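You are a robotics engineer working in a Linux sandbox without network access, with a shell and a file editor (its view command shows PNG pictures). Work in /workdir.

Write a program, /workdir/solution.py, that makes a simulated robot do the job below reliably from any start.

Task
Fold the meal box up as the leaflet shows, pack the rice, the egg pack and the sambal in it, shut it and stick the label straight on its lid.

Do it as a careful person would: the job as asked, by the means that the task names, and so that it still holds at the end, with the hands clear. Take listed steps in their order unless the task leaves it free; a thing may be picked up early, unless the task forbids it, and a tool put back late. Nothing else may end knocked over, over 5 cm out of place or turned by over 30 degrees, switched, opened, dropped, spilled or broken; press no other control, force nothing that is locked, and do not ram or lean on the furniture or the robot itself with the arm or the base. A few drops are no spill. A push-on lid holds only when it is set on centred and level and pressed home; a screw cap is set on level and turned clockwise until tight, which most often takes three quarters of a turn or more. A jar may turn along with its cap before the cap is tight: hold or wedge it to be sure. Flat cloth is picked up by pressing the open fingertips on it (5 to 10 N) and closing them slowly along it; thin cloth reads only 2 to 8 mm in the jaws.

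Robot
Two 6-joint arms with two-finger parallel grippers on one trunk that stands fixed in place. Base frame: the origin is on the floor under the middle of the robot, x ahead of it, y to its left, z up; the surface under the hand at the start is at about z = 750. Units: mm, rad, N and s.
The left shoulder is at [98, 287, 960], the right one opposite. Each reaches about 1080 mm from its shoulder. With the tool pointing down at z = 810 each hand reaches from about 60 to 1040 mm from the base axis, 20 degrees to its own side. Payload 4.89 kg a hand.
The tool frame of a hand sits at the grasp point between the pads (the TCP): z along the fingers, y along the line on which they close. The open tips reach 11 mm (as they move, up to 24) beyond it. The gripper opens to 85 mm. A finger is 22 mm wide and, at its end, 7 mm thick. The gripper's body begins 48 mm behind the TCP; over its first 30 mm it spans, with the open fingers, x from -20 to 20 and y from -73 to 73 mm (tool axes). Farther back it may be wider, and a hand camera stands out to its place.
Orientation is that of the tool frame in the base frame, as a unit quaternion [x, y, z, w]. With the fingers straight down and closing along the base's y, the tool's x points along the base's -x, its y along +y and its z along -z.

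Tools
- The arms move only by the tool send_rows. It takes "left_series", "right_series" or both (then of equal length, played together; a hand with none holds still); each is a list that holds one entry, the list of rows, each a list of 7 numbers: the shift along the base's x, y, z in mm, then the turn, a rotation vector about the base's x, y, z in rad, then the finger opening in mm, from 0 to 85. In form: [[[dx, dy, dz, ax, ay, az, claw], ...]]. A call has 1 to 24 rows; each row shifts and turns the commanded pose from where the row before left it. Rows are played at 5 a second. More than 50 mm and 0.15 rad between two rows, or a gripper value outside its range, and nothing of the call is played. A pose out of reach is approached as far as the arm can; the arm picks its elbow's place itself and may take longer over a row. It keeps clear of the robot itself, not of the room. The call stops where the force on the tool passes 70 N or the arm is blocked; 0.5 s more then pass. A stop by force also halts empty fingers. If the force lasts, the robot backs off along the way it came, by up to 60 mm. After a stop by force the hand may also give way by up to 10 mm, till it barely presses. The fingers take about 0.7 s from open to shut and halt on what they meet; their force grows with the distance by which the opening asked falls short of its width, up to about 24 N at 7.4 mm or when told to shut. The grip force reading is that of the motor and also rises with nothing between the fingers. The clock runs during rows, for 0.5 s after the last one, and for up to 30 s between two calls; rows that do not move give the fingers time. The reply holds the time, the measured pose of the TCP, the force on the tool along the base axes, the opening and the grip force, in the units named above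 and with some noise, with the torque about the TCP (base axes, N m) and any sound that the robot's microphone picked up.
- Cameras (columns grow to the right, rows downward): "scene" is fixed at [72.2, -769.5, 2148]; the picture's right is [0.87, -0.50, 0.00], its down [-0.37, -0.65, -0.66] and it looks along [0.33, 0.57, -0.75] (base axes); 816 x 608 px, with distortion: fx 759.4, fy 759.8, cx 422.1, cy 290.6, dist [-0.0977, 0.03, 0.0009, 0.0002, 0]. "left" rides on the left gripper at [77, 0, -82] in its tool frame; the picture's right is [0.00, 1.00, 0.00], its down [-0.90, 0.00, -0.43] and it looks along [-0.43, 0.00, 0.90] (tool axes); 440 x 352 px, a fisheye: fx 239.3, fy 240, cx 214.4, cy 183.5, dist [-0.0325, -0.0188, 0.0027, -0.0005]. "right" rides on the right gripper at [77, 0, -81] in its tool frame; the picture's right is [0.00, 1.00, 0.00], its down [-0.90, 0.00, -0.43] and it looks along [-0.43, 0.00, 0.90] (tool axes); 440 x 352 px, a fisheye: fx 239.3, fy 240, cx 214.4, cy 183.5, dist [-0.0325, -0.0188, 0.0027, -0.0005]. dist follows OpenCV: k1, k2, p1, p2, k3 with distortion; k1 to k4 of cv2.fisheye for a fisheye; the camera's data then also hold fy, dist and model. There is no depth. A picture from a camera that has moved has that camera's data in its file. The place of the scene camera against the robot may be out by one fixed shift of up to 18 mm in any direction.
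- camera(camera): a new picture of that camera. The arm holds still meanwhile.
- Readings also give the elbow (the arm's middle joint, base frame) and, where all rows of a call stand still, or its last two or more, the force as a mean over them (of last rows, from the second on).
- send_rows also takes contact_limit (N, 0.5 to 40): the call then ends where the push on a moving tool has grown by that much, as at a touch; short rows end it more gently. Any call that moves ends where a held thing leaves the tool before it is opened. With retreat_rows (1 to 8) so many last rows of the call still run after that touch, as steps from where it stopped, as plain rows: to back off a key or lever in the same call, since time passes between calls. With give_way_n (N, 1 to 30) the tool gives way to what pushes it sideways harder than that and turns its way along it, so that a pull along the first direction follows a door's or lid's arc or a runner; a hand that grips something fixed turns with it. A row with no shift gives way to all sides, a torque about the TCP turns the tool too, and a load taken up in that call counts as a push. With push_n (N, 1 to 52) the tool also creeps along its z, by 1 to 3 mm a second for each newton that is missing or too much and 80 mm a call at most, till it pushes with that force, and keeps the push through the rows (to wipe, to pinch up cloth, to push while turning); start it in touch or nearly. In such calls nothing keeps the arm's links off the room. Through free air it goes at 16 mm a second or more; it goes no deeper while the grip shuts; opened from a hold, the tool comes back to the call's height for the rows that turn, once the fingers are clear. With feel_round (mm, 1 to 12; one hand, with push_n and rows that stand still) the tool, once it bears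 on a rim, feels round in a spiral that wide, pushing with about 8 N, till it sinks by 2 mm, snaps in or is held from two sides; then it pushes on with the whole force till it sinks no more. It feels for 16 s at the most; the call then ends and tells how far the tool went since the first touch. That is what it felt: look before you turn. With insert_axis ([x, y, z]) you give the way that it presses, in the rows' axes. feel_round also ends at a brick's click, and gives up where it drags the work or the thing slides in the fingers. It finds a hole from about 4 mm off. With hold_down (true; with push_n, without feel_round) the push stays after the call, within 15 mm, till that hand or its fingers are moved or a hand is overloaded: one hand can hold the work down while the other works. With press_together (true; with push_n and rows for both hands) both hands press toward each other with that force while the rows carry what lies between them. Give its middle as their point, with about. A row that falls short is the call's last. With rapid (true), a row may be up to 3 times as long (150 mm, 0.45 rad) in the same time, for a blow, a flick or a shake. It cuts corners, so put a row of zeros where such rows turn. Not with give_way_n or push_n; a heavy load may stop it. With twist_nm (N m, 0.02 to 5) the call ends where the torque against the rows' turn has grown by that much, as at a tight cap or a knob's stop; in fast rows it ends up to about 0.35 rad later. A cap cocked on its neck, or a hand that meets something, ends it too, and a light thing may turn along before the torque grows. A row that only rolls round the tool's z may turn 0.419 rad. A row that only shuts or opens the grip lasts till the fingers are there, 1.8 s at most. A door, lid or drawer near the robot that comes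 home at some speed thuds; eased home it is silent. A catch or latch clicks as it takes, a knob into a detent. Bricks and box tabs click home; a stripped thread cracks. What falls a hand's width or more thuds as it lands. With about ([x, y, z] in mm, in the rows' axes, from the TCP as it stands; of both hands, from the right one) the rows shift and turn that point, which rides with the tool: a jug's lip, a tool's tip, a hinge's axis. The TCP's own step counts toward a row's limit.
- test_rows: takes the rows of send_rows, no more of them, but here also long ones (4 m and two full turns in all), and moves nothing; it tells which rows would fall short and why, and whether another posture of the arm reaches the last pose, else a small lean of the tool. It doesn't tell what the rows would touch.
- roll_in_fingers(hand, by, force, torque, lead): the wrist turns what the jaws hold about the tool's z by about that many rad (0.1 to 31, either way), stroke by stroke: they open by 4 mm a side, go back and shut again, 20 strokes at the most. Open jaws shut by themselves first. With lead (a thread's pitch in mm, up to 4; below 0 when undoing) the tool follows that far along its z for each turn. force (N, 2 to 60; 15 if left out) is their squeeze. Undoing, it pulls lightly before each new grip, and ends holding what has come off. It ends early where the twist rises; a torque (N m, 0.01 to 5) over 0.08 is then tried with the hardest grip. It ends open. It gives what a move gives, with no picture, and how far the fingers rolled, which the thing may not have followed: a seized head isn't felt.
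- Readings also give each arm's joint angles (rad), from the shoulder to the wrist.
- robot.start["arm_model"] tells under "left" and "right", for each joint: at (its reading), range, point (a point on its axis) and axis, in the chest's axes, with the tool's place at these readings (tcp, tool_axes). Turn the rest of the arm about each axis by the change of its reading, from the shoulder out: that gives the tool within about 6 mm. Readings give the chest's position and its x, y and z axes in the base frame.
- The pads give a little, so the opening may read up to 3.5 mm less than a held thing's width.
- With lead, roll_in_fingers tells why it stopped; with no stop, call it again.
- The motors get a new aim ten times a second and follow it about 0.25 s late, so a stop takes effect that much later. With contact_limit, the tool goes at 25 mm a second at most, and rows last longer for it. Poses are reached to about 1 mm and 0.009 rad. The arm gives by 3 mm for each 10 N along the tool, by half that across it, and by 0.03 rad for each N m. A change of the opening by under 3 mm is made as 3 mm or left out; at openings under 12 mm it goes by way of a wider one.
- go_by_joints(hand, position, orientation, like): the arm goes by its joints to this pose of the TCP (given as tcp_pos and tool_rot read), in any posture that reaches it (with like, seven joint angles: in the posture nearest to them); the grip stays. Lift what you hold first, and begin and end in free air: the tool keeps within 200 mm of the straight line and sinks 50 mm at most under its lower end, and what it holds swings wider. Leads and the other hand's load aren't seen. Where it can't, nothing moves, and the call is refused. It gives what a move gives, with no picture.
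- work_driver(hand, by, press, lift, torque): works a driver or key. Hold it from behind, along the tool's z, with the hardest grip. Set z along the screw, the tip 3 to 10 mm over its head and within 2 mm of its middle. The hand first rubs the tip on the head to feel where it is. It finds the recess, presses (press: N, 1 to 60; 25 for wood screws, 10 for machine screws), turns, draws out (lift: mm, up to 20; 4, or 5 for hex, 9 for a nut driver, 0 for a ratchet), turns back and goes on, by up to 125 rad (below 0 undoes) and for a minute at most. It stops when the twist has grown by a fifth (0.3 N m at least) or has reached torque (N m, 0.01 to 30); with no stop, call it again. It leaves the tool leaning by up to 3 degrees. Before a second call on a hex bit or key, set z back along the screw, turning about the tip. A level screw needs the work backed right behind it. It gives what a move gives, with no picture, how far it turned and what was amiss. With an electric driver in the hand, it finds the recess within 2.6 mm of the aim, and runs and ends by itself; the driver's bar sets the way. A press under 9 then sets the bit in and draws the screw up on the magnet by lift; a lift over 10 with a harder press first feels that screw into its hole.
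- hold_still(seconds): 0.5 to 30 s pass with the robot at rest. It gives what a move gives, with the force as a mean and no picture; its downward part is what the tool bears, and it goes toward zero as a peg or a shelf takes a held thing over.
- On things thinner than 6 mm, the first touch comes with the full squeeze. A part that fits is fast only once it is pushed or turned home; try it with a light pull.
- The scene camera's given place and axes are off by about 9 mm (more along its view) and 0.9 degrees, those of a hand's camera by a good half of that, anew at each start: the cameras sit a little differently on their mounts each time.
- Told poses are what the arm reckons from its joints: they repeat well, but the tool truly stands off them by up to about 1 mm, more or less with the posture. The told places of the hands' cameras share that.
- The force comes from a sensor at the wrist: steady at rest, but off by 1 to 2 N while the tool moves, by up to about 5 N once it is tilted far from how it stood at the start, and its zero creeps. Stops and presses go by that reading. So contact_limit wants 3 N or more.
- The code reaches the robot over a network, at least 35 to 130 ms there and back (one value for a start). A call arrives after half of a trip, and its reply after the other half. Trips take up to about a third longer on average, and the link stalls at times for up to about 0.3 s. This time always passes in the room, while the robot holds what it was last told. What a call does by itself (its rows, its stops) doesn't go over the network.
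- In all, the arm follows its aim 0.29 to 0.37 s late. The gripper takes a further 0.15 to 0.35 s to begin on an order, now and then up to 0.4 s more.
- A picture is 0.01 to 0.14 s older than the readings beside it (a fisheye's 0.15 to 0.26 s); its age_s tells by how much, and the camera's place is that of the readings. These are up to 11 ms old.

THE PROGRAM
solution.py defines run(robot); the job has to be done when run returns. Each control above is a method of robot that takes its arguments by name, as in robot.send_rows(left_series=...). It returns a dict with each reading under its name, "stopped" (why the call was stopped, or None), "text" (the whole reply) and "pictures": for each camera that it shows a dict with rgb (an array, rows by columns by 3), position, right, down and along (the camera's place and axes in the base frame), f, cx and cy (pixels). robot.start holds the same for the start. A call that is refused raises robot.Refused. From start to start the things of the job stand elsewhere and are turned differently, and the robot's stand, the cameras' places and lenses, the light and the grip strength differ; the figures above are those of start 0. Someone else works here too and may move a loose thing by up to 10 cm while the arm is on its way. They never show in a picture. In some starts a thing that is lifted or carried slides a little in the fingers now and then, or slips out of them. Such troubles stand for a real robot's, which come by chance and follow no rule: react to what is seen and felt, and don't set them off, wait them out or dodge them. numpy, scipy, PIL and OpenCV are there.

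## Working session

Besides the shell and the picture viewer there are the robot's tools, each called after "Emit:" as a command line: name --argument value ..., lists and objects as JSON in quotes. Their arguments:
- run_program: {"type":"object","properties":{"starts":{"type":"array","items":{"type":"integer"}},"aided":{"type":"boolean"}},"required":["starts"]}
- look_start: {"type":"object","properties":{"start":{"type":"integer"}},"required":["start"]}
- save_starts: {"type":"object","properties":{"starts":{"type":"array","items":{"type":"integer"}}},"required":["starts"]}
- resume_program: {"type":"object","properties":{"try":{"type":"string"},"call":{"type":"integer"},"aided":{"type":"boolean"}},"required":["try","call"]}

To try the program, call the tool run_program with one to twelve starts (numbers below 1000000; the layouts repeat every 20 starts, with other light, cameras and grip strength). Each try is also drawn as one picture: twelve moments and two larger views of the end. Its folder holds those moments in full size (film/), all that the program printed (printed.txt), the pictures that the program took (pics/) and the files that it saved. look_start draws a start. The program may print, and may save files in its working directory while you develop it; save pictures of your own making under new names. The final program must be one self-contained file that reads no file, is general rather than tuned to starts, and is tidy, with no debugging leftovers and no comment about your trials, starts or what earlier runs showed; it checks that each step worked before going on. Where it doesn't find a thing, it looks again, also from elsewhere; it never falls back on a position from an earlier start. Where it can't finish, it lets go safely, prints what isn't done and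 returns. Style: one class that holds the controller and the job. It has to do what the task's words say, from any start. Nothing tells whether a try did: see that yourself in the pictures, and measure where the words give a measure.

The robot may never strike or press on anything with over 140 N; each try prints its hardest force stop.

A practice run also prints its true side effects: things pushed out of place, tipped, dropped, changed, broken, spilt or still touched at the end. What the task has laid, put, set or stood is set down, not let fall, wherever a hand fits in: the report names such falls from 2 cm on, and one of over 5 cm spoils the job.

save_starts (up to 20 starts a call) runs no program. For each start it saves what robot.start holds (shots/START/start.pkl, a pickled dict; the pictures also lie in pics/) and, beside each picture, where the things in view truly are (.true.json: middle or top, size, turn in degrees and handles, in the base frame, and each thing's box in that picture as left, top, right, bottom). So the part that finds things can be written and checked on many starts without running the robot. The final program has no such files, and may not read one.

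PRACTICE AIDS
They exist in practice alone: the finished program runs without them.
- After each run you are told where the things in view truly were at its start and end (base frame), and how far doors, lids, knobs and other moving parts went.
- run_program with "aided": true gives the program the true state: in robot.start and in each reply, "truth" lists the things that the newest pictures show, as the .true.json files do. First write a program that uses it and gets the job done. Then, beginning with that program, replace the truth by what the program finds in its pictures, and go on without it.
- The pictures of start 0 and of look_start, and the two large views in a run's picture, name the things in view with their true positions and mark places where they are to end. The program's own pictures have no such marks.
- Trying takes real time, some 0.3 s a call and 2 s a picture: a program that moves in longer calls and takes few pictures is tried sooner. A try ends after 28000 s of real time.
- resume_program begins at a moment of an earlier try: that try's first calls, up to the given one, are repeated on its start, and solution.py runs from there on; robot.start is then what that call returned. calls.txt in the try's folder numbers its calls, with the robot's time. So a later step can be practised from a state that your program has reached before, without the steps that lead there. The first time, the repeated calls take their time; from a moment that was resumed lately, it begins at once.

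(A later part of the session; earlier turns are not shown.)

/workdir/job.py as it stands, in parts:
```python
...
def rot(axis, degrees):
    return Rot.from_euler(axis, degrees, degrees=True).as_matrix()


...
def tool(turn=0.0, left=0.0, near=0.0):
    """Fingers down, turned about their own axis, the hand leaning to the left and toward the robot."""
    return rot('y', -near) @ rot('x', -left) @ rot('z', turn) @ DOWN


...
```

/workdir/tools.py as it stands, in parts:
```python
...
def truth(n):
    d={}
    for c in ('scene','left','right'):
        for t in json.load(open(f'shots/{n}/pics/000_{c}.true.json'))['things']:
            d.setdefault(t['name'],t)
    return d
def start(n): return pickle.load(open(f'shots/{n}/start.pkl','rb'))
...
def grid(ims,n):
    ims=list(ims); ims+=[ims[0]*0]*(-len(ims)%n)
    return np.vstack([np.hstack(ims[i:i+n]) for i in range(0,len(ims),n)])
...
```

```bash
cd /workdir; cat model.py; cat tools.py
```

```text
"""Offline geometry: hand, box panels, arm kinematics."""
import numpy as np, cv2
from functools import lru_cache
from scipy.spatial.transform import Rotation as Rot
from lib import Rx,Ry,Rz,DOWN
def tipz(g):
    p0=np.radians(-6); return 24-57*(np.cos(p0)-np.cos(np.arcsin(g/114+np.sin(p0))))
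def prism(yh,x0,x1):
    return [np.array([[x,y,24-h] for y,h in yh]) for x in (x0,x1)]
def bar(a,b,w):
    a=np.array(a,float);b=np.array(b,float);d=(b-a)/np.linalg.norm(b-a);n=np.array([-d[1],d[0]])*w/2
    return [a-n-d*w/3,a+n-d*w/3,b+n+d*w/3,b-n+d*w/3]
@lru_cache(None)
def hand(g):
    t=24-tipz(g); y=g/2; P={}
    k=np.array([np.interp(g,[0,30,85],[60,64,67]),np.interp(g,[0,30,85],[94,101,118])])
    for s,n in ((1,'+'),(-1,'-')):
        m=lambda L:[(s*a,b) for a,b in L]
        P['pad'+n]=prism(m([(y,t),(y+7,t),(y+7,t+40),(y,t+40)]),-11,11)
        P['back'+n]=prism(m([(y+7,t+7),(y+13,t+7),(y+13,t+45),(y+7,t+45)]),-11,11)
        P['foll'+n]=prism(m([(y+5,t+42),(y+15,t+43),(y+30,t+48),(y+30,t+58),(y+5,t+54)]),-14,14)
        P['coup'+n]=prism(m(bar((y+25,t+53),k,12)),-14,14)
        P['link'+n]=prism(m(bar((y+8,t+50),(13,110),12)),-19.5,19.5)
        P['drv'+n]=prism(m(bar(k,(32,108),13)),-14,14)
    P['palm']=prism([(-28,78),(28,78),(44,105),(40,130),(-40,130),(-44,105)],-17,17)
    a=np.linspace(0,2*np.pi,12,endpoint=False)
    P['body']=[np.stack([40*np.cos(a),40*np.sin(a),0*a+24-h],1) for h in (115,215)]
    P['wrist']=[np.stack([45*np.cos(a),45*np.sin(a),0*a+24-h],1) for h in (215,325)]
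    P['box']=prism([(-20,108),(20,108),(20,160),(-20,160)],-60,-36)
    q=np.array([(62,114),(86,102),(101,140),(78,150)])
    P['cam']=[np.array([[x,yy,24-h] for x,h in q]) for yy in (-20,20)]
    q=np.array([(36,142),(72,126),(78,138),(40,156)])
    P['brk']=[np.array([[x,yy,24-h] for x,h in q]) for yy in (-10,10)]
    return P
@lru_cache(None)
def cloud(g,d=4.0):
    out={}
    for n,(A,B) in hand(g).items():
        pts=[]; dd=d*(2 if n in('body','wrist') else 1)
        ring=lambda Q:np.vstack([np.linspace(Q[i],Q[(i+1)%len(Q)],int(np.linalg.norm(A[i]-A[(i+1)%len(Q)])/dd)+2) for i in range(len(Q))])
        a,b=ring(A),ring(B)
        for f in np.linspace(0,1,int(np.linalg.norm(A[0]-B[0])/dd)+2): pts.append(a+(b-a)*f)
        for r in (a,b):
            for f in (0.33,0.66): pts.append(r.mean(0)+(r-r.mean(0))*f)
        out[n]=np.vstack(pts)
    return out
def rectp(u0,u1,v0,v1): return [(u0,v0),(u1,v0),(u1,v1),(u0,v1)]
def panels(**a):
    """name -> (R,t,outline in flat coordinates); angles in degrees"""
    out={}; I=(np.eye(3),np.array([0,0,1.3]))
    def fold(par,R,piv):
        piv=np.array(piv,float); return par[0]@R, par[0]@(piv-R@piv)+par[1]
    g=lambda k:a.get(k,0)
    F=fold(I,Ry(g('F')),(-60.4,0,0)); B=fold(I,Ry(-g('B')),(60.4,0,0)); L=fold(B,Ry(-g('lid')),(133.5,0,0)); T=fold(L,Ry(-g('tuck')),(251,0,0))
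    out['base']=I+(rectp(-60.4,60.4,-98.4,98.4),); out['F']=F+(rectp(-133.5,-60.4,-95,95),); out['B']=B+(rectp(60.4,133.5,-95,95),)
    out['lid']=L+(rectp(133.5,251,-87,87),); out['tuck']=T+([(251,-82),(297,-82),(311,-76),(317,-62),(317,62),(311,76),(297,82),(251,82)],)
    for s,n in ((1,'L'),(-1,'R')):
        m=lambda P,k=1:[(k*u,s*v) for u,v in P]
        ear=[(63,95),(130,95),(130,127),(116,150),(63,150)]
        out[n+'fe']=fold(F,Rx(s*g(n+'fe')),(0,s*95,0))+(m(ear,-1),)
        out[n+'be']=fold(B,Rx(s*g(n+'be')),(0,s*95,0))+(m(ear),)
        out[n+'wing']=fold(L,Rx(s*g(n+'wing')),(0,s*86.9,0))+(m([(135,87),(142,110),(157,130),(185,147),(205,152.5),(220,153),(243,87)]),)
        O=fold(I,Rx(s*g(n+'out')),(0,s*98.4,0)); W=fold(O,Rx(s*g(n+'top')),(0,s*171.3,0)); N=fold(W,Rx(s*g(n+'in')),(0,s*178.2,0))
        out[n+'out']=O+(m(rectp(-62,62,98.4,171.3)),); out[n+'top']=W+(m(rectp(-60,60,171.3,178.2)),); out[n+'in']=N+(m([(-57.5,178.2),(57.5,178.2),(54.5,249),(-54.5,249)]),)
    return out
def pdist(P,R,t,poly):
    q=(P-t)@R; poly=np.array(poly,float); a=poly; b=np.roll(poly,-1,0); e=b-a
    w=q[:,None,:2]-a[None]; f=np.clip((w*e).sum(-1)/(e*e).sum(-1),0,1); d=np.linalg.norm(w-f[...,None]*e,axis=-1).min(1)
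    c=e[None,:,0]*w[...,1]-e[None,:,1]*w[...,0]; ins=(c>=0).all(1)|(c<=0).all(1)
    z=np.abs(q[:,2])
    return np.where(ins,z-1.3,np.hypot(d,np.maximum(z-1.3,0)))
def clear(p,R,g,pan,lim=12,skip=()):
    """list of (distance, part, panel) under lim; p = TCP in the box frame"""
    out=[]
    for n,c in cloud(round(g)).items():
        P=c@R.T+p
        if P[:,2].min()<lim: out.append((round(P[:,2].min(),1),n,'table'))
        for k,(Rk,t,poly) in pan.items():
            if k in skip: continue
            if np.abs((P-t)@Rk[:,2]).min()>lim+2: continue
            d=pdist(P,Rk,t,poly).min()
            if d<lim: out.append((round(d,1),n,k))
    return sorted(out)
def render(pan,hands,az=-30,el=30,s=1.1,size=(440,400),c=(20,0,90)):
    from scipy.spatial import ConvexHull
    V=(Rz(az)@Ry(el)); f,r,u=V[:,0],-V[:,1],V[:,2]
    polys=[]
    for k,(R,t,poly) in pan.items(): polys.append((np.array([R@[a,b,0]+t for a,b in poly]),(140,190,220)))
    for p,R,g in hands:
        for n,(A,B) in hand(round(g)).items():
            A=A@R.T+p;B=B@R.T+p; col=(90,90,200) if n=='cam' else (130,130,130)
            polys+=[(A,col),(B,col)]+[(np.array([A[i],A[(i+1)%len(A)],B[(i+1)%len(A)],B[i]]),col) for i in range(len(A))]
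    W,H=size; im=np.full((H,W,3),255,np.uint8); zb=np.full((H,W),1e9); yy,xx=np.mgrid[:H,:W]
    for Q,col in polys:
        Q=Q-np.array(c); x=W/2+s*Q@r; y=H/2-s*Q@u; z=Q@f
        n=np.cross(Q[1]-Q[0],Q[2]-Q[1]); n/=np.linalg.norm(n)+1e-9
        if abs(n@f)<0.02: continue
        co=np.linalg.lstsq(np.stack([x,y,0*x+1],1),z,rcond=None)[0]
        m=np.zeros((H,W),np.uint8); pts=np.round(np.stack([x,y],1)).astype(np.int32); cv2.fillPoly(m,[pts],1); cv2.polylines(m,[pts],True,2)
        zz=co[0]*xx+co[1]*yy+co[2]; k=(m>0)&(zz<zb); zb[k]=zz[k]
        im[k]=np.array(col)*(0.6+0.4*abs(n@f)); im[k&(m==2)]=40
    return im
class Arm:
    J=[0,1,3,4,5,6]
    def __init__(s,m,chest=(0,0,960)):
        s.at=np.array(m['at'])[s.J]; s.ax=np.array(m['axis'])[s.J]; s.ax/=np.linalg.norm(s.ax,axis=1)[:,None]; s.pt=np.array(m['point'])[s.J]+chest
        s.rng=np.array(m['range'])[s.J]; s.tcp=np.array(m['tcp'])+chest; s.R=Rot.from_matrix(np.array(m['tool_axes']).T).as_matrix(); s.q=s.at.copy()
    def fk(s,q):
        R=np.eye(3); t=np.zeros(3); A=[];P=[]
        Rs=Rot.from_rotvec(s.ax*(q-s.at)[:,None]).as_matrix()
        for Rj,a,p in zip(Rs,s.ax,s.pt):
            A.append(R@a); P.append(R@p+t); t=R@(p-Rj@p)+t; R=R@Rj
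        return R@s.tcp+t,R@s.R,np.array(A),np.array(P)
    def ik(s,p,R,q=None,n=30):
        q=(s.q if q is None else q).copy()
        for _ in range(n):
            pp,RR,A,P=s.fk(q); e=np.r_[(p-pp)/200,Rot.from_matrix(R@RR.T).as_rotvec()]
            J=np.vstack([np.cross(A,pp-P).T/200,A.T])
            if np.abs(e).max()<5e-4: break
            d=J.T@np.linalg.solve(J@J.T+1e-3*np.eye(6),e); d*=min(1,0.3/np.abs(d).max()); q=np.clip(q+d,s.rng[:,0],s.rng[:,1])
        return q,np.linalg.norm(e[:3])*200,np.degrees(np.linalg.norm(e[3:])),np.linalg.svd(J)[1][-1]
import json,pickle,numpy as np,cv2
def truth(n):
    d={}
    for c in ('scene','left','right'):
        for t in json.load(open(f'shots/{n}/pics/000_{c}.true.json'))['things']:
            d.setdefault(t['name'],t)
    return d
def start(n): return pickle.load(open(f'shots/{n}/start.pkl','rb'))
def project(cam,P):
    P=np.asarray(P,float); d=P-np.array(cam['position'])
    x=d@np.array(cam['right']); y=d@np.array(cam['down']); z=d@np.array(cam['along'])
    k=cam['dist']
    if cam['model']=='fisheye':
        r=np.hypot(x,y)+1e-9; t=np.arctan2(r,z)
        td=t*(1+k[0]*t**2+k[1]*t**4+k[2]*t**6+k[3]*t**8)
        u=td*x/r; v=td*y/r
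    else:
        a=x/z;b=y/z;r2=a*a+b*b
        g=1+k[0]*r2+k[1]*r2**2+k[4]*r2**3
        u=a*g+2*k[2]*a*b+k[3]*(r2+2*a*a); v=b*g+k[2]*(r2+2*b*b)+2*k[3]*a*b
    return np.stack([cam['f']*u+cam['cx'],cam['fy']*v+cam['cy']],-1)
def load(f):
    c=json.load(open(f.replace('.png','.json'))); c['bgr']=cv2.imread(f); return c
def rect(cam,o,ex,ey,w,h,s=1.0,img=None):
    u,v=np.meshgrid(np.arange(int(w*s))/s,np.arange(int(h*s))/s)
    P=np.array(o,float)+u[...,None]*np.array(ex)+v[...,None]*np.array(ey)
    m=project(cam,P).astype(np.float32)
    return cv2.remap(cam['bgr'] if img is None else img,m[...,0],m[...,1],cv2.INTER_CUBIC)
def grid(ims,n):
    ims=list(ims); ims+=[ims[0]*0]*(-len(ims)%n)
    return np.vstack([np.hstack(ims[i:i+n]) for i in range(0,len(ims),n)])
def sheet(run,cams=('left','right'),n=3,k=1.0,sel=None,flip=True,out='v/a.png'):
    import glob,os
    fs=[f for f in sorted(glob.glob(f'runs/{run}*/pics/*.png')) if f[:-4].split('_')[-1] in cams]
    if sel is not None: fs=fs[sel] if isinstance(sel,slice) else [fs[i] for i in sel]
    ims=[]
    for f in fs:
        a=cv2.resize(cv2.imread(f),None,fx=k,fy=k,interpolation=cv2.INTER_CUBIC)
        if flip and 'scene' not in f: a=np.ascontiguousarray(a[::-1,::-1])
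        cv2.putText(a,os.path.basename(f)[:-4],(4,16),0,0.5,(0,255,255),1); ims.append(a)
    cv2.imwrite(out,grid(ims,n))
def crops(run,cam,box,k=3,n=4,sel=None,out='v/a.png'):
    import glob,os
    fs=[f for f in sorted(glob.glob(f'runs/{run}*/pics/*_{cam}.png'))]
    if sel is not None: fs=fs[sel]
    ims=[]
    for f in fs:
        a=cv2.imread(f)
        if cam!='scene': a=a[::-1,::-1]
        a=a[box[1]:box[3],box[0]:box[2]]
        a=(255*(a/255.)**0.6).astype(np.uint8)
        a=cv2.resize(np.ascontiguousarray(a),None,fx=k,fy=k,interpolation=cv2.INTER_CUBIC); cv2.putText(a,os.path.basename(f)[:-4],(4,16),0,0.5,(0,255,255),1); ims.append(a)
    cv2.imwrite(out,grid(ims,n))
```

```bash
cd /workdir; sed -n 268,385p job.py; cat lib.py | head -40
```

```text
        lying: the box's own outline; needs: (weight, outline, block) for each thing to keep apart."""
        here = np.array([*self.origin[:2], np.degrees(np.arctan2(self.axes[1, 0], self.axes[0, 0]))])
        grid = np.stack(np.meshgrid(self.first_x + np.arange(-25, 146, 10), np.arange(-160, 221, 10), np.arange(-30, 31, 5)), -1)
        poses = np.vstack([here, grid.reshape(-1, 3)])
        x, y, turn = poses.T
        cost = (np.maximum(530 - x, 0) / 12) ** 2 + (np.maximum(x - 620, 0) / 30) ** 2 + (np.maximum(abs(y) - 50, 0) / 40) ** 2 + (turn / 8) ** 2
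        cost += np.abs(poses - here) @ [0.005, 0.005, 0.02] + 4 * (np.arange(len(poses)) > 0)
        for weight, points, block in needs + [(1, lying, self.board), (1, lying, self.feeder)]:
            cost += weight * (np.maximum(24 - gap(points, poses, block), 0) / 3) ** 2
        for i in np.argsort(cost):
            way = np.linspace(here, poses[i], 12)
            gaps = [gap(lying, way, block) for block in (self.board, self.feeder)]
            if all(g.min() >= min(g[0], 15) - 2 for g in gaps):
                return None if i == 0 else poses[i]

    def slide_box(self, place):
        """Slides the box over the table by its upright tuck flap."""
        if place is None:
            return
        side = RIGHT
        r = tool(-90 * side, near=-4)
        self.move({side: [self.at([70, 190 * side, 290], r, 85)], -side: [self.overlook(-side)]})
        self.approach(lambda: {side: [self.at([84, 0, 290], r, 85)]})
        self.move({side: [self.at([79, 0, 228], r, 85)]})
        self.move({side: [self.by(side, [0, 0, 0], 0)]}, rest=1)
        self.note('tuck held')
        p, r = self.aim[side]
        origin, axes = np.array([*place[:2], self.origin[2]]), rot('z', place[2])
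        turn = axes @ self.axes.T
        old = self.origin, self.axes
        self.origin, self.axes = origin, axes
        self.move({side: [(origin + turn @ (p - old[0]), turn @ r, 0)], -side: [self.overlook(-side)]}, step=15, turn=0.06, rest=1)
        self.move({side: [self.by(side, [0, 0, 0], 60)]}, rest=1)
        self.move({side: [self.by(side, [4, 0, 65]), self.by(side, [-10, 190 * side, 65]), self.overlook(side)]})
        self.note('slid')
        self.locate()

    def make_room(self, stage):
        flat = {'walls': (LEFT, RIGHT), 'left': (LEFT, RIGHT), 'right': (RIGHT,)}[stage]
        lying = np.vstack([outline(BODY)] + [mirrored(FLAT_SIDE, s) for s in flat])
        ears = [(mirrored(EAR_HAND, RIGHT), self.feeder)]
        left = [(mirrored(EDGE_FINGER, LEFT), self.board)]
        right = [(mirrored(SIDE_HAND, RIGHT), self.feeder)]
        now, later = {'walls': (ears, left + right), 'left': (left, right), 'right': (right, [])}[stage]
        return self.best_place(lying, [(1, *n) for n in now] + [(0.04, *n) for n in later])

    def fold_front(self, side):
        r = tool(-90 * side)
        self.hold_base(-side, np.array([-147, 120 * side, 0]), r)
        self.move({side: [self.at([-147, 22 * side, 40], r), self.at([-147, 22 * side, 3], r)]}, rest=1)
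        self.catch_edge(side, [1, 0, 0], 12)
        way = [self.by(side, [75 * (1 - cos(a)), 0, WALL * sin(a)]) for a in range(3, 49, 3)]
        self.move({side: way})
        self.note('front lift')
        self.withdraw(side, [-34, 0, -12])
        self.shape['front'] = 19
        self.note('front lifted')

        front = partial(self.before_front, side)
        self.let_go(-side)
        self.hold_flat_side(-side, [front(19, -10)])
        angles = [(19, 3), (26, 3), (33, 3), (41, 2), (50, 1), (60,), (70,), (80,), (90,), (100,), (110,), (120,), (131,), (141,), (150,), (158,)]
        self.move({side: [front(*a) for a in angles]}, step=15)
        self.wait(4)
        self.note('front held')
        self.move({side: [front(a) for a in (130, 115, 100, 85, 72)]}, step=20)
        self.move({side: [self.at([-120, 0, 110], r), self.at([-100, 200 * side, 130], r)]})
        self.shape['front'] = 86
        self.note('front done')

    def fold_ears(self, side):
        def ear(end, angle, gap=0.0):
            if end > 0:
                r = rot('z', 4 * side) @ tool(0, left=side * np.interp(angle, [0, 110], [47, 55]))
            else:
                r = tool(0, left=side * np.interp(angle, [0, 70], [28, 34]), near=np.interp(angle, [0, 90, 150], [19, 8, -6]))
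            along = np.array([-end * sin(angle), side * cos(angle), 0])
            out = np.array([end * cos(angle), side * sin(angle), 0])
            finger = max(-out @ r @ [x, y, -4] + 4 * np.hypot(*(out @ r)[::2]) for x in (-7, 7) for y in (-7, 7))
            finger = max(finger, *(-out @ r @ [x, y, -7] for x in (-11, 11) for y in (-13, 13)))
            radius, height = np.interp(angle, [0, 90], [44, 37]), np.interp(angle, [60, 130], [14, 19])
            on_wall = np.array([0, side * 95, height]) + radius * along + (CARD / 2 + finger + gap) * out
            return self.at([end * HALF_U, 0, 0] + rot('y', 4 * end) @ on_wall, r)

        shifted = self.shifted
        for end in (1, -1):
            first = ear(end, 0, 30)
            self.move({side: [shifted(first, [0, 45 * side, 110])]})
            self.locate()
            first = ear(end, 0, 30)
            self.move({side: [shifted(first, [0, 10 * side, 30 if end > 0 else 70]), first]})
            self.note('at ear')
            self.move({side: [ear(end, a) for a in (0, 15, 30, 45, 60, 75, 90, 105, 120, 134, 146, 154)]}, step=14)
            self.wait(3)
            self.note('ear held')
            last = ear(end, 70)
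            self.move({side: [ear(end, a) for a in (130, 110, 90)] + [last, shifted(last, [-10, 35 * side, 40]), shifted(last, [-20, 70 * side, 100])]}, step=30)
            self.shape[HAND[side] + (' back ear' if end > 0 else ' front ear')] = 86
            self.note('ear done')

    def stand_walls(self, side):
        """Pushes the front and back walls upright, so that the ears lie low enough for a side wall to roll over them."""
        self.locate()
        first = self.before_front(side, 70, -8)
        self.move({side: [self.shifted(first, [-15, 170 * side, 70]), self.shifted(first, [-5, 0, 50]), first]})
        self.move({side: [self.before_front(side, a) for a in (78, 85, 91)]}, rest=4)
        self.note('front stood')
        last, first = self.before_front(side, 72), self.behind_lid(side, 70, lead=-10)
        self.move({side: [self.before_front(side, 82), last, self.shifted(last, [0, 0, 50]), self.shifted(last, [0, 250 * side, 90]),
                          self.shifted(first, [0, 90 * side, 10]), first]})
        self.move({side: [self.behind_lid(side, a) for a in (76, 82, 87, 92)]}, rest=4)
        self.note('back stood')
        last = self.behind_lid(side, 74)
        self.move({side: [self.behind_lid(side, a) for a in (87, 81)] + [last, self.shifted(last, [0, 90 * side, 0])]})
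        self.note('stood')

    def roll_side(self, side):
        start = np.array([0, side * (247.5 + 14), 0])
import numpy as np, time, cv2
from scipy.spatial.transform import Rotation as Rot, Slerp
np.set_printoptions(precision=1,suppress=True,linewidth=200)
DOWN=Rot.from_quat([0,1,0,0]).as_matrix()
def Rz(a): return Rot.from_euler('z',a,degrees=True).as_matrix()
def Ry(a): return Rot.from_euler('y',a,degrees=True).as_matrix()
def Rx(a): return Rot.from_euler('x',a,degrees=True).as_matrix()
def unit(v): v=np.array(v,float); return v/np.linalg.norm(v)
SH={'meal box front wall':'F','meal box back wall':'B','meal box lid':'lid','meal box tuck flap':'tuck'}
for s in ('left','right'):
    for k,n in (('front ear','fe'),('back ear','be'),('outer wall','out'),('wall top','top'),('inner wall','in'),('lid wing','wing')):
        SH[f'meal box {s} {k}']=s[0].upper()+n
class Dev:
    def __init__(s,r):
        s.r=r; s.st=r.start; s.cmd={}; s.g={}; s.t0=time.time()
        for h in ('left','right'):
            s.sync(h); s.g[h]=float(np.clip(s.st[h+'_gripper_width'],0,85))
        s.box()
    def sync(s,h): s.cmd[h]=s.pose(h)
    def pose(s,h): return np.array(s.st[h+'_tcp_pos'],float),Rot.from_quat(s.st[h+'_tool_rot']).as_matrix()
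    def thing(s,n):
        for t in s.st.get('truth',[]):
            if t['name']==n: return t
    def box(s):
        b=s.thing('meal box')
        if b: s.o=np.array([b['centre'][0],b['centre'][1],750.]); s.B=Rz(b['yaw']+90)
    def P(s,u,v=None,z=None): return s.o+s.B@np.array(u if v is None else [u,v,z],float)
    def tip(s,h,L=24):
        p,R=s.pose(h); return s.B.T@(p+R[:,2]*L-s.o)
    def T(s,p,R,g=None,at=(0,0,24)):
        """pose with tool point `at` on box point p, orientation R in the box frame"""
        R=s.B@R; return (s.P(p)-R@np.array(at,float),R,g)
    def rows(s,h,way,step,turn):
        p0,R0=s.cmd[h]; g=s.g[h]; segs=[]
        for p,R,gg in way:
            d=p-p0; w=Rot.from_matrix(R@R0.T).as_rotvec(); g=g if gg is None else gg
            segs.append((d,w,g,int(max(1,np.ceil(np.linalg.norm(d)/step),np.ceil(np.linalg.norm(w)/turn)))))
            p0,R0=p,R
        return segs
    def move(s,step=45,turn=0.14,still=0,left=None,right=None,**kw):
```

```bash
cd /workdir; python - <<'E'
import tools,numpy as np
for n in range(20):
    T=tools.truth(n); b=T['meal box']; L=T['label']; r=T['rice']; s=T['sambal']; e=T['egg pack']
    print(n,'box',np.round(b['centre'][:2]),round(b['yaw']+90),'| label',np.round(L['centre'][:2]),round(L['yaw']+90),'| rice',np.round(r['centre'][:2]),round(r['yaw']),'egg',np.round(e['centre'][:2]),'sam',np.round(s['centre'][:2]))
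print(list(T))
E
```

```text
0 box [505. 119.] -2 | label [ 673. -202.] -4 | rice [712. 333.] 15 egg [690. 415.] sam [670. 493.]
1 box [425. -20.] -14 | label [ 609. -349.] 31 | rice [581. 323.] -95 egg [666. 315.] sam [745. 307.]
2 box [476. -19.] -11 | label [ 625. -317.] -20 | rice [637. 352.] -102 egg [720. 335.] sam [799. 318.]
3 box [642.  77.] -29 | label [ 739. -235.] 15 | rice [561. 445.] -101 egg [645. 429.] sam [723. 414.]
4 box [539.  93.] 5 | label [ 629. -336.] 33 | rice [567. 423.] -104 egg [650. 401.] sam [727. 381.]
5 box [585.  34.] 13 | label [ 692. -321.] -14 | rice [791. 365.] 69 egg [712. 396.] sam [637. 425.]
6 box [422.  36.] 3 | label [ 501. -329.] -2 | rice [573. 299.] -12 egg [590. 382.] sam [607. 460.]
7 box [376. -76.] 4 | label [ 530. -462.] 11 | rice [647. 336.] 163 egg [622. 255.] sam [598. 179.]
8 box [515.  74.] 0 | label [ 596. -317.] 22 | rice [590. 389.] -111 egg [669. 359.] sam [744. 330.]
9 box [561. -30.] 16 | label [ 641. -390.] -13 | rice [478. 290.] -58 egg [550. 335.] sam [618. 377.]
10 box [488.  66.] -19 | label [ 631. -290.] -6 | rice [543. 419.] -100 egg [626. 405.] sam [705. 391.]
11 box [505. -77.] -37 | label [ 624. -431.] 6 | rice [556. 254.] 48 egg [492. 311.] sam [432. 364.]
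12 box [535.  25.] -10 | label [ 678. -277.] -14 | rice [653. 402.] 75 egg [571. 424.] sam [494. 445.]
13 box [404. 126.] -7 | label [ 600. -230.] -26 | rice [576. 403.] -91 egg [661. 401.] sam [741. 399.]
14 box [546. -25.] 27 | label [ 680. -339.] 21 | rice [682. 287.] -7 egg [692. 371.] sam [702. 450.]
15 box [546.  10.] 8 | label [ 631. -329.] 16 | rice [755. 400.] 80 egg [671. 415.] sam [593. 429.]
16 box [612. -19.] -31 | label [ 622. -443.] -1 | rice [686. 296.] 105 egg [604. 273.] sam [527. 252.]
17 box [429.  26.] 5 | label [ 613. -328.] -15 | rice [709. 490.] 129 egg [643. 437.] sam [580. 387.]
18 box [601. -41.] 1 | label [ 636. -407.] 0 | rice [749. 355.] 111 egg [670. 325.] sam [595. 296.]
19 box [464. -44.] 36 | label [ 548. -435.] 2 | rice [730. 308.] 96 egg [645. 298.] sam [566. 289.]
['meal box', 'rice', 'meal box inside', 'egg pack', 'sambal', 'label', 'meal board', 'meal box right wall top', 'meal box right inner wall', 'meal box right outer wall', 'meal box right back ear', 'meal box right front ear', 'meal box right lid wing', 'meal box tuck flap', 'meal box left lid wing', 'meal box back wall']
```

```bash
cd /workdir; sed -n 384,396p job.py; python - <<'E'
import tools,numpy as np,cv2
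ims=[cv2.resize(cv2.imread(f'shots/{n}/pics/000_scene.png'),None,fx=0.6,fy=0.6,interpolation=cv2.INTER_AREA) for n in (0,3,6,7,11,13)]
cv2.imwrite('v/a.png',tools.grid(ims,3))
print(tools.truth(0)['meal board'])
E
```

```text
    def roll_side(self, side):
        start = np.array([0, side * (247.5 + 14), 0])
        r = tool(45 * side, left=-8 * side, near=5)
        self.approach(lambda: {-side: [self.at([-25, -150 * side, 150], r), self.at([-15, -40 * side, 120], r)], side: [self.at(start + [0, 0, 130], tool())]})
        self.move({-side: [self.at([-3, -28 * side, 6], r)]})
        self.hold(-side, 28)
        self.note('held')
        self.locate()
        self.move({side: [self.at(start + [0, 0, 3], tool())]}, rest=1)
        self.catch_edge(side, [0, -side, 0], 12)
        way = [self.by(side, [0, -side * 77 * (1 - cos(a)), 75 * sin(a)]) for a in (2, *range(5, 58, 4))]
        self.move({side: way})
        self.note('side lift')
{'name': 'meal board', 'centre': [689.0, 420.0, 765.0], 'size': [120.0, 270.0, 30.0], 'yaw': 15.0, 'tilt': 0, 'foot_top_z': [750.0, 780.0], 'box': [337, 210, 423, 296]}
```

View /workdir/v/a.png

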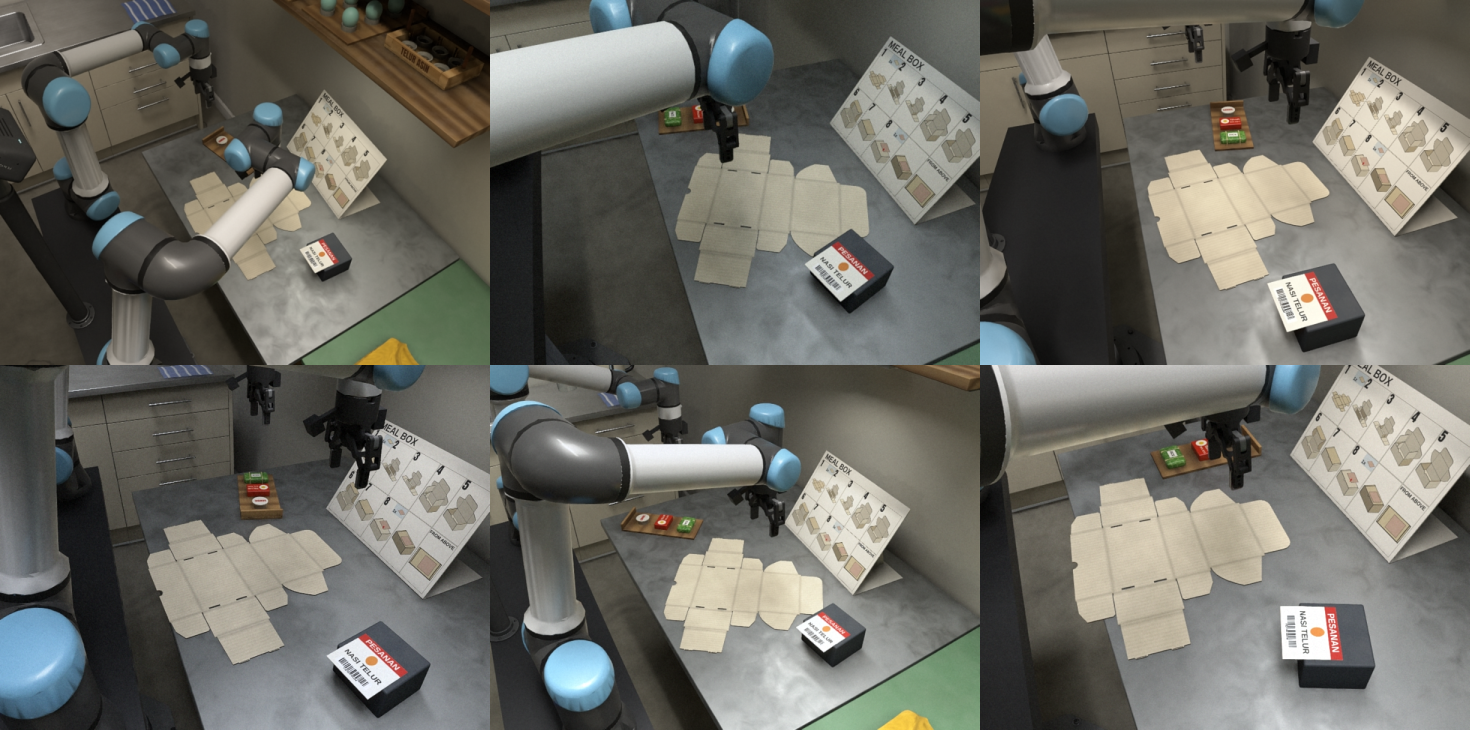

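```bash
cd /workdir; cat > t8.py <<'E'
from job import *
import tools,model,numpy as np
def test(n,al,psi,corner,back=30):
    st=tools.start(n); L=tools.truth(n)['label']; a=model.Arm(st['arm_model']['right'])
    m=np.array(L['centre']); ax=rot('z',L['yaw']+90)
    def pinch(angle,b=0):
        r=ax@tool(90,near=90-angle)@rot('y',psi)
        r0=ax@tool(90,near=90-angle)
        tipp=m+ax@[-15.3,corner,0]-r0[:,2]*17
        return tipp-r[:,2]*(24+b),r
    p0,R0=a.fk(a.q)[:2]; worst=9; E=0; sv=9
    for p,R in [(m+[0,0,110],ax@tool(60)),pinch(75,40),pinch(al+15,back),pinch(al,back),pinch(al),pinch(60),pinch(90)]:
        w=Rot.from_matrix(R@R0.T).as_rotvec()
        for k in np.linspace(0,1,8)[1:]:
            q,e,er,s=a.ik(p0+(p-p0)*k,Rot.from_rotvec(w*k).as_matrix()@R0); a.q=q
            worst=min(worst,np.minimum(q-a.rng[:,0],a.rng[:,1]-q).min()); E=max(E,e); sv=min(sv,s)
        p0,R0=p,R
    return f'{worst:5.2f}/{E:3.0f}/{sv:.2f}'
print(model.Arm(tools.start(0)['arm_model']['right']).rng, model.Arm(tools.start(0)['arm_model']['right']).pt)
print((tool(90,near=58)@rot('y',30))[:,2])
for n in (6,7,19,8,13,3,11):
    for al in (32,45):
        print(n,al,' '.join(f'{psi}:{test(n,al,psi,-35)}' for psi in (-50,-35,-20,0,20,35,50)))
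E
python t8.py
```

```text
[[-3.   3. ]
 [-1.7  2. ]
 [ 0.   2.9]
 [-1.2  4.8]
 [-3.   3. ]
 [-3.1  3.1]] [[  60.  -420.   960. ]
 [  -0.3 -295.9  960. ]
 [ 174.8 -356.5 1364.3]
 [ 525.4 -186.2 1321.8]
 [ 469.9  -72.  1321.8]
 [ 559.9  -28.3 1221.8]]
[ 0.7 -0.5 -0.5]
6 32 -50: 0.00/  0/0.24 -35: 0.00/ 32/0.14 -20: 0.00/141/0.16 0: 0.00/342/0.15 20: 0.10/  0/0.24 35: 0.25/  0/0.24 50: 0.18/  0/0.17
6 45 -50: 0.00/  0/0.29 -35: 0.05/  0/0.20 -20: 0.00/ 48/0.19 0: 0.00/ 33/0.21 20: 0.12/  0/0.26 35: 0.27/  0/0.27 50: 0.30/  0/0.22
7 32 -50: 0.00/  0/0.41 -35: 0.00/  0/0.33 -20: 0.00/  0/0.24 0: 0.00/ 19/0.16 20: 0.00/ 25/0.20 35: 0.00/ 34/0.24 50: 0.07/  0/0.29
7 45 -50: 0.00/  0/0.45 -35: 0.00/  0/0.39 -20: 0.01/  0/0.33 0: 0.09/  0/0.25 20: 0.02/  0/0.22 35: 0.11/  0/0.26 50: 0.26/  0/0.30
19 32 -50: 0.00/  0/0.32 -35: 0.00/  0/0.23 -20: 0.07/  0/0.18 0: 0.00/ 16/0.19 20: 0.06/  0/0.24 35: 0.22/  0/0.30 50: 0.38/  0/0.27
19 45 -50: 0.00/  0/0.37 -35: 0.00/  0/0.31 -20: 0.19/  0/0.28 0: 0.06/  0/0.24 20: 0.11/  0/0.27 35: 0.23/  0/0.30 50: 0.38/  0/0.27
8 32 -50: 0.00/  0/0.31 -35: 0.00/  0/0.25 -20: 0.24/  0/0.23 0: 0.18/  0/0.26 20: 0.20/  0/0.32 35: 0.31/  0/0.36 50: 0.42/  0/0.33
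8 45 -50: 0.00/  0/0.36 -35: 0.02/  0/0.33 -20: 0.38/  0/0.33 0: 0.26/  0/0.33 20: 0.25/  0/0.35 35: 0.34/  0/0.36 50: 0.48/  0/0.33
13 32 -50: 0.08/  0/0.25 -35: 0.16/  0/0.31 -20: 0.28/  0/0.35 0: 0.46/  0/0.34 20: 0.37/  0/0.27 35: 0.29/  0/0.24 50: 0.32/  0/0.28
13 45 -50: 0.18/  0/0.26 -35: 0.19/  0/0.31 -20: 0.28/  0/0.36 0: 0.48/  0/0.38 20: 0.57/  0/0.35 35: 0.46/  0/0.32 50: 0.44/  0/0.33
3 32 -50: 0.12/  0/0.19 -35: 0.70/  0/0.26 -20: 0.65/  0/0.36 0: 0.60/  0/0.46 20: 0.68/  0/0.47 35: 0.78/  0/0.42 50: 0.43/  0/0.33
3 45 -50: 0.28/  0/0.26 -35: 0.71/  0/0.32 -20: 0.72/  0/0.40 0: 0.67/  0/0.47 20: 0.73/  0/0.47 35: 0.78/  0/0.42 50: 0.45/  0/0.33
11 32 -50: 0.00/  0/0.27 -35: 0.00/  0/0.23 -20: 0.31/  0/0.23 0: 0.22/  0/0.30 20: 0.26/  0/0.35 35: 0.39/  0/0.37 50: 0.53/  0/0.32
11 45 -50: 0.00/  0/0.33 -35: 0.16/  0/0.31 -20: 0.41/  0/0.32 0: 0.30/  0/0.35 20: 0.32/  0/0.37 35: 0.41/  0/0.37 50: 0.53/  0/0.32
```

```bash
cd /workdir; sed -i 's/for al in (32,45)/for al in (50,55,60)/; s/(-50,-35,-20,0,20,35,50)/(0,10,20)/; s/back=30/back=15/' t8.py; python t8.py | tail -21; grep -n "def slide_box" -A22 job_052.py; cat runs/052*/printed.txt | tail -30 | cut -c1-220
```

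```text
6 50 0: 0.02/  0/0.23 10: 0.09/  0/0.27 20: 0.17/  0/0.29
6 55 0: 0.08/  0/0.29 10: 0.14/  0/0.31 20: 0.21/  0/0.33
6 60 0: 0.15/  0/0.34 10: 0.20/  0/0.36 20: 0.26/  0/0.36
7 50 0: 0.16/  0/0.31 10: 0.11/  0/0.28 20: 0.10/  0/0.27
7 55 0: 0.22/  0/0.35 10: 0.17/  0/0.33 20: 0.15/  0/0.31
7 60 0: 0.28/  0/0.40 10: 0.23/  0/0.37 20: 0.21/  0/0.35
19 50 0: 0.15/  0/0.30 10: 0.14/  0/0.30 20: 0.18/  0/0.31
19 55 0: 0.21/  0/0.35 10: 0.20/  0/0.35 20: 0.23/  0/0.34
19 60 0: 0.27/  0/0.40 10: 0.26/  0/0.39 20: 0.28/  0/0.38
8 50 0: 0.33/  0/0.37 10: 0.31/  0/0.38 20: 0.32/  0/0.38
8 55 0: 0.39/  0/0.41 10: 0.36/  0/0.41 20: 0.37/  0/0.40
8 60 0: 0.45/  0/0.44 10: 0.42/  0/0.44 20: 0.42/  0/0.43
13 50 0: 0.51/  0/0.41 10: 0.62/  0/0.40 20: 0.64/  0/0.38
13 55 0: 0.54/  0/0.43 10: 0.65/  0/0.42 20: 0.71/  0/0.40
13 60 0: 0.58/  0/0.45 10: 0.68/  0/0.44 20: 0.78/  0/0.43
3 50 0: 0.75/  0/0.47 10: 0.76/  0/0.47 20: 0.80/  0/0.47
3 55 0: 0.80/  0/0.47 10: 0.81/  0/0.47 20: 0.84/  0/0.47
3 60 0: 0.86/  0/0.47 10: 0.87/  0/0.47 20: 0.90/  0/0.47
11 50 0: 0.37/  0/0.39 10: 0.36/  0/0.40 20: 0.38/  0/0.40
11 55 0: 0.43/  0/0.42 10: 0.41/  0/0.42 20: 0.42/  0/0.42
11 60 0: 0.49/  0/0.45 10: 0.47/  0/0.45 20: 0.48/  0/0.44
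263:    def slide_box(self, side, place):
264-        """Slides the box over the table by its upright tuck flap."""
265-        if place is None:
266-            return
267-        r = tool(-90 * side, near=-4)
268-        self.move({side: [self.at([70, 190 * side, 290], r, 85), self.at([84, 0, 290], r, 85), self.at([79, 0, 228], r, 85)]})
269-        self.move({side: [self.by(side, [0, 0, 0], 0)]}, rest=1)
270-        self.note('tuck held')
271-        p, r = self.aim[side]
272-        origin, axes = np.array([*place[:2], self.origin[2]]), rot('z', place[2])
273-        turn = axes @ self.axes.T
274-        self.move({side: [(origin + turn @ (p - self.origin), turn @ r, 0)]}, step=15, turn=0.06, rest=1)
275-        self.origin, self.axes = origin, axes
276-        self.note('slid')
277-        self.move({side: [self.by(side, [0, 0, 0], 60)]}, rest=1)
278-        self.move({side: [self.by(side, [4, 0, 65]), self.by(side, [-10, 190 * side, 65])]})
279-        self.note('slid')
280-        self.locate()
281-
282-    def make_room(self, stage):
283-        flat = {'walls': (LEFT, RIGHT), 'left': (LEFT, RIGHT), 'right': (RIGHT,)}[stage]
284-        lying = np.vstack([outline(BODY)] + [mirrored(FLAT_SIDE, s) for s in flat])
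285-        ears = [(mirrored(EAR_HAND, RIGHT), self.feeder)]
peel #179 t=415.2 |r [196.8 -254.1 92.7] F[1.8 -1.7 -3.4] w0 | labe[207.9 -215.8 91. ] y-81 t0
peel #180 t=416.6 |r [197.2 -253.2 98.5] F[0.1 0.4 0.1] w0 | labe[207.6 -214.8 94. ] y-81 t11
peel #181 t=417.9 |r [198.4 -253.6 101. ] F[-0.4 0. -0.1] w0 | labe[208.8 -215.5 95. ] y-81 t16
peel #182 t=419.2 |r [198.7 -252.5 104. ] F[-0.3 -0.1 -0.7] w0 | labe[209.6 -214.3 97. ] y-81 t18
peel #183 t=420.8 |r [199.9 -252.8 110.3] F[-0.4 0.1 -0.6] w0 | labe[210.6 -214.1 100. ] y-81 t24
peel #184 t=421.9 |r [202.2 -252.4 122.2] F[-0.2 0.3 -0.3] w0 | labe[211.5 -213.9 106. ] y-82 t35
peel #185 t=423.2 |r [208.1 -251.1 152.6] F[0.1 0.3 0.4] w0 | labe[208.6 -214.6 121. ] y-83 t80
peel #186 t=424.8 |r [216.1 -250.5 192.2] F[0. 0.8 -0.6] w0 | labe[210.8 -215.1 160. ] y-81 t90
over lid #187 t=427.8 |l [9.9 90.8 170.8] F[-0.8 -0.6 2.3] w85 |r [-17.7 -56.2 134.3] F[-1.9 0.2 -2.5] w0 | labe[3.7 -20.7 110. ] y-87 t46
laying #189 t=429.6 |r [-17.9 -56.4 122.4] F[-1.3 0.4 -2.2] w0 | labe[8.8 -20.5 103. ] y-89 t35
laying #191 t=432.0 |r [-24.9 -55.8 107.2] F[-1.6 0.8 -2.3] w0 | labe[5.5 -19.3 96. ] y-90 t21
laying #193 t=434.0 |r [-28. -55.6 96.4] F[-2.1 0.7 -2.3] w0 | labe[3.5 -19.7 90. ] y-91 t12
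laying #195 t=436.0 |r [-28.9 -55.8 87.4] F[-1.8 0.4 -2. ] w0 | labe[3.5 -19.7 85. ] y-91 t4
held #198 t=440.6 |l [15. -20.7 77.9] F[-2.3 -0.7 9.2] w24 | labe[3.5 -19.7 85. ] y-91 t3
opened #200 t=442.0 | labe[2.6 -19.9 82. ] y-91 t2
out #202 t=443.4 |r [-31.3 -56.4 87.9] F[-1.9 0.1 -2.2] w8 | labe[2.6 -19.9 81. ] y-91 t2
out #204 t=444.8 |r [-32.9 -56.1 88.8] F[-2.1 0.8 -2.6] w8 | 
out #206 t=446.2 |r [-36.2 -56.1 90. ] F[-1.5 0.7 -2.5] w8 | 
out #208 t=447.6 |r [-39.2 -55.6 90.9] F[-1.9 0.1 -1.9] w8 | labe[2.6 -19.9 80. ] y-91 t2
out #210 t=449.2 |r [-44. -55.8 92.8] F[-1.3 0.7 -2.1] w8 | labe[0.6 -20.4 75. ] y-91 t2
out #212 t=451.2 |l [15.9 -20.6 77.5] F[-0.7 -1.1 8.3] w24 |r [-53.5 -56.1 97. ] F[-1.3 0.5 -3. ] w8 | labe[0.6 -20.4 74. ] y-91 t2
out #214 t=453.6 |r [-78.5 -56.9 107. ] F[-1.6 0.3 -2.6] w8 | 
dab #218 t=460.3 |l [29.9 -20.8 75.1] F[-0.8 0.1 7.6] w0 |r [-98.9 -156.1 186.9] F[-2. 1. -2.7] w8 | 
dab #220 t=464.2 | 
dab #222 t=468.1 |l [0.1 -20.7 74.1] F[-2. 0.6 7.8] w0 | 
dab #224 t=472.1 | 
dab #226 t=476.0 |l [-30.5 -20.6 73. ] F[-1.7 0.1 8. ] w0 | 
dab #228 t=479.9 | labe[1.4 -19.2 74. ] y-91 t2
labelled #229 t=481.6 |l [-90.1 -20.8 227.6] F[0. -0.1 0.4] w85 | 
172.45083665847778
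```

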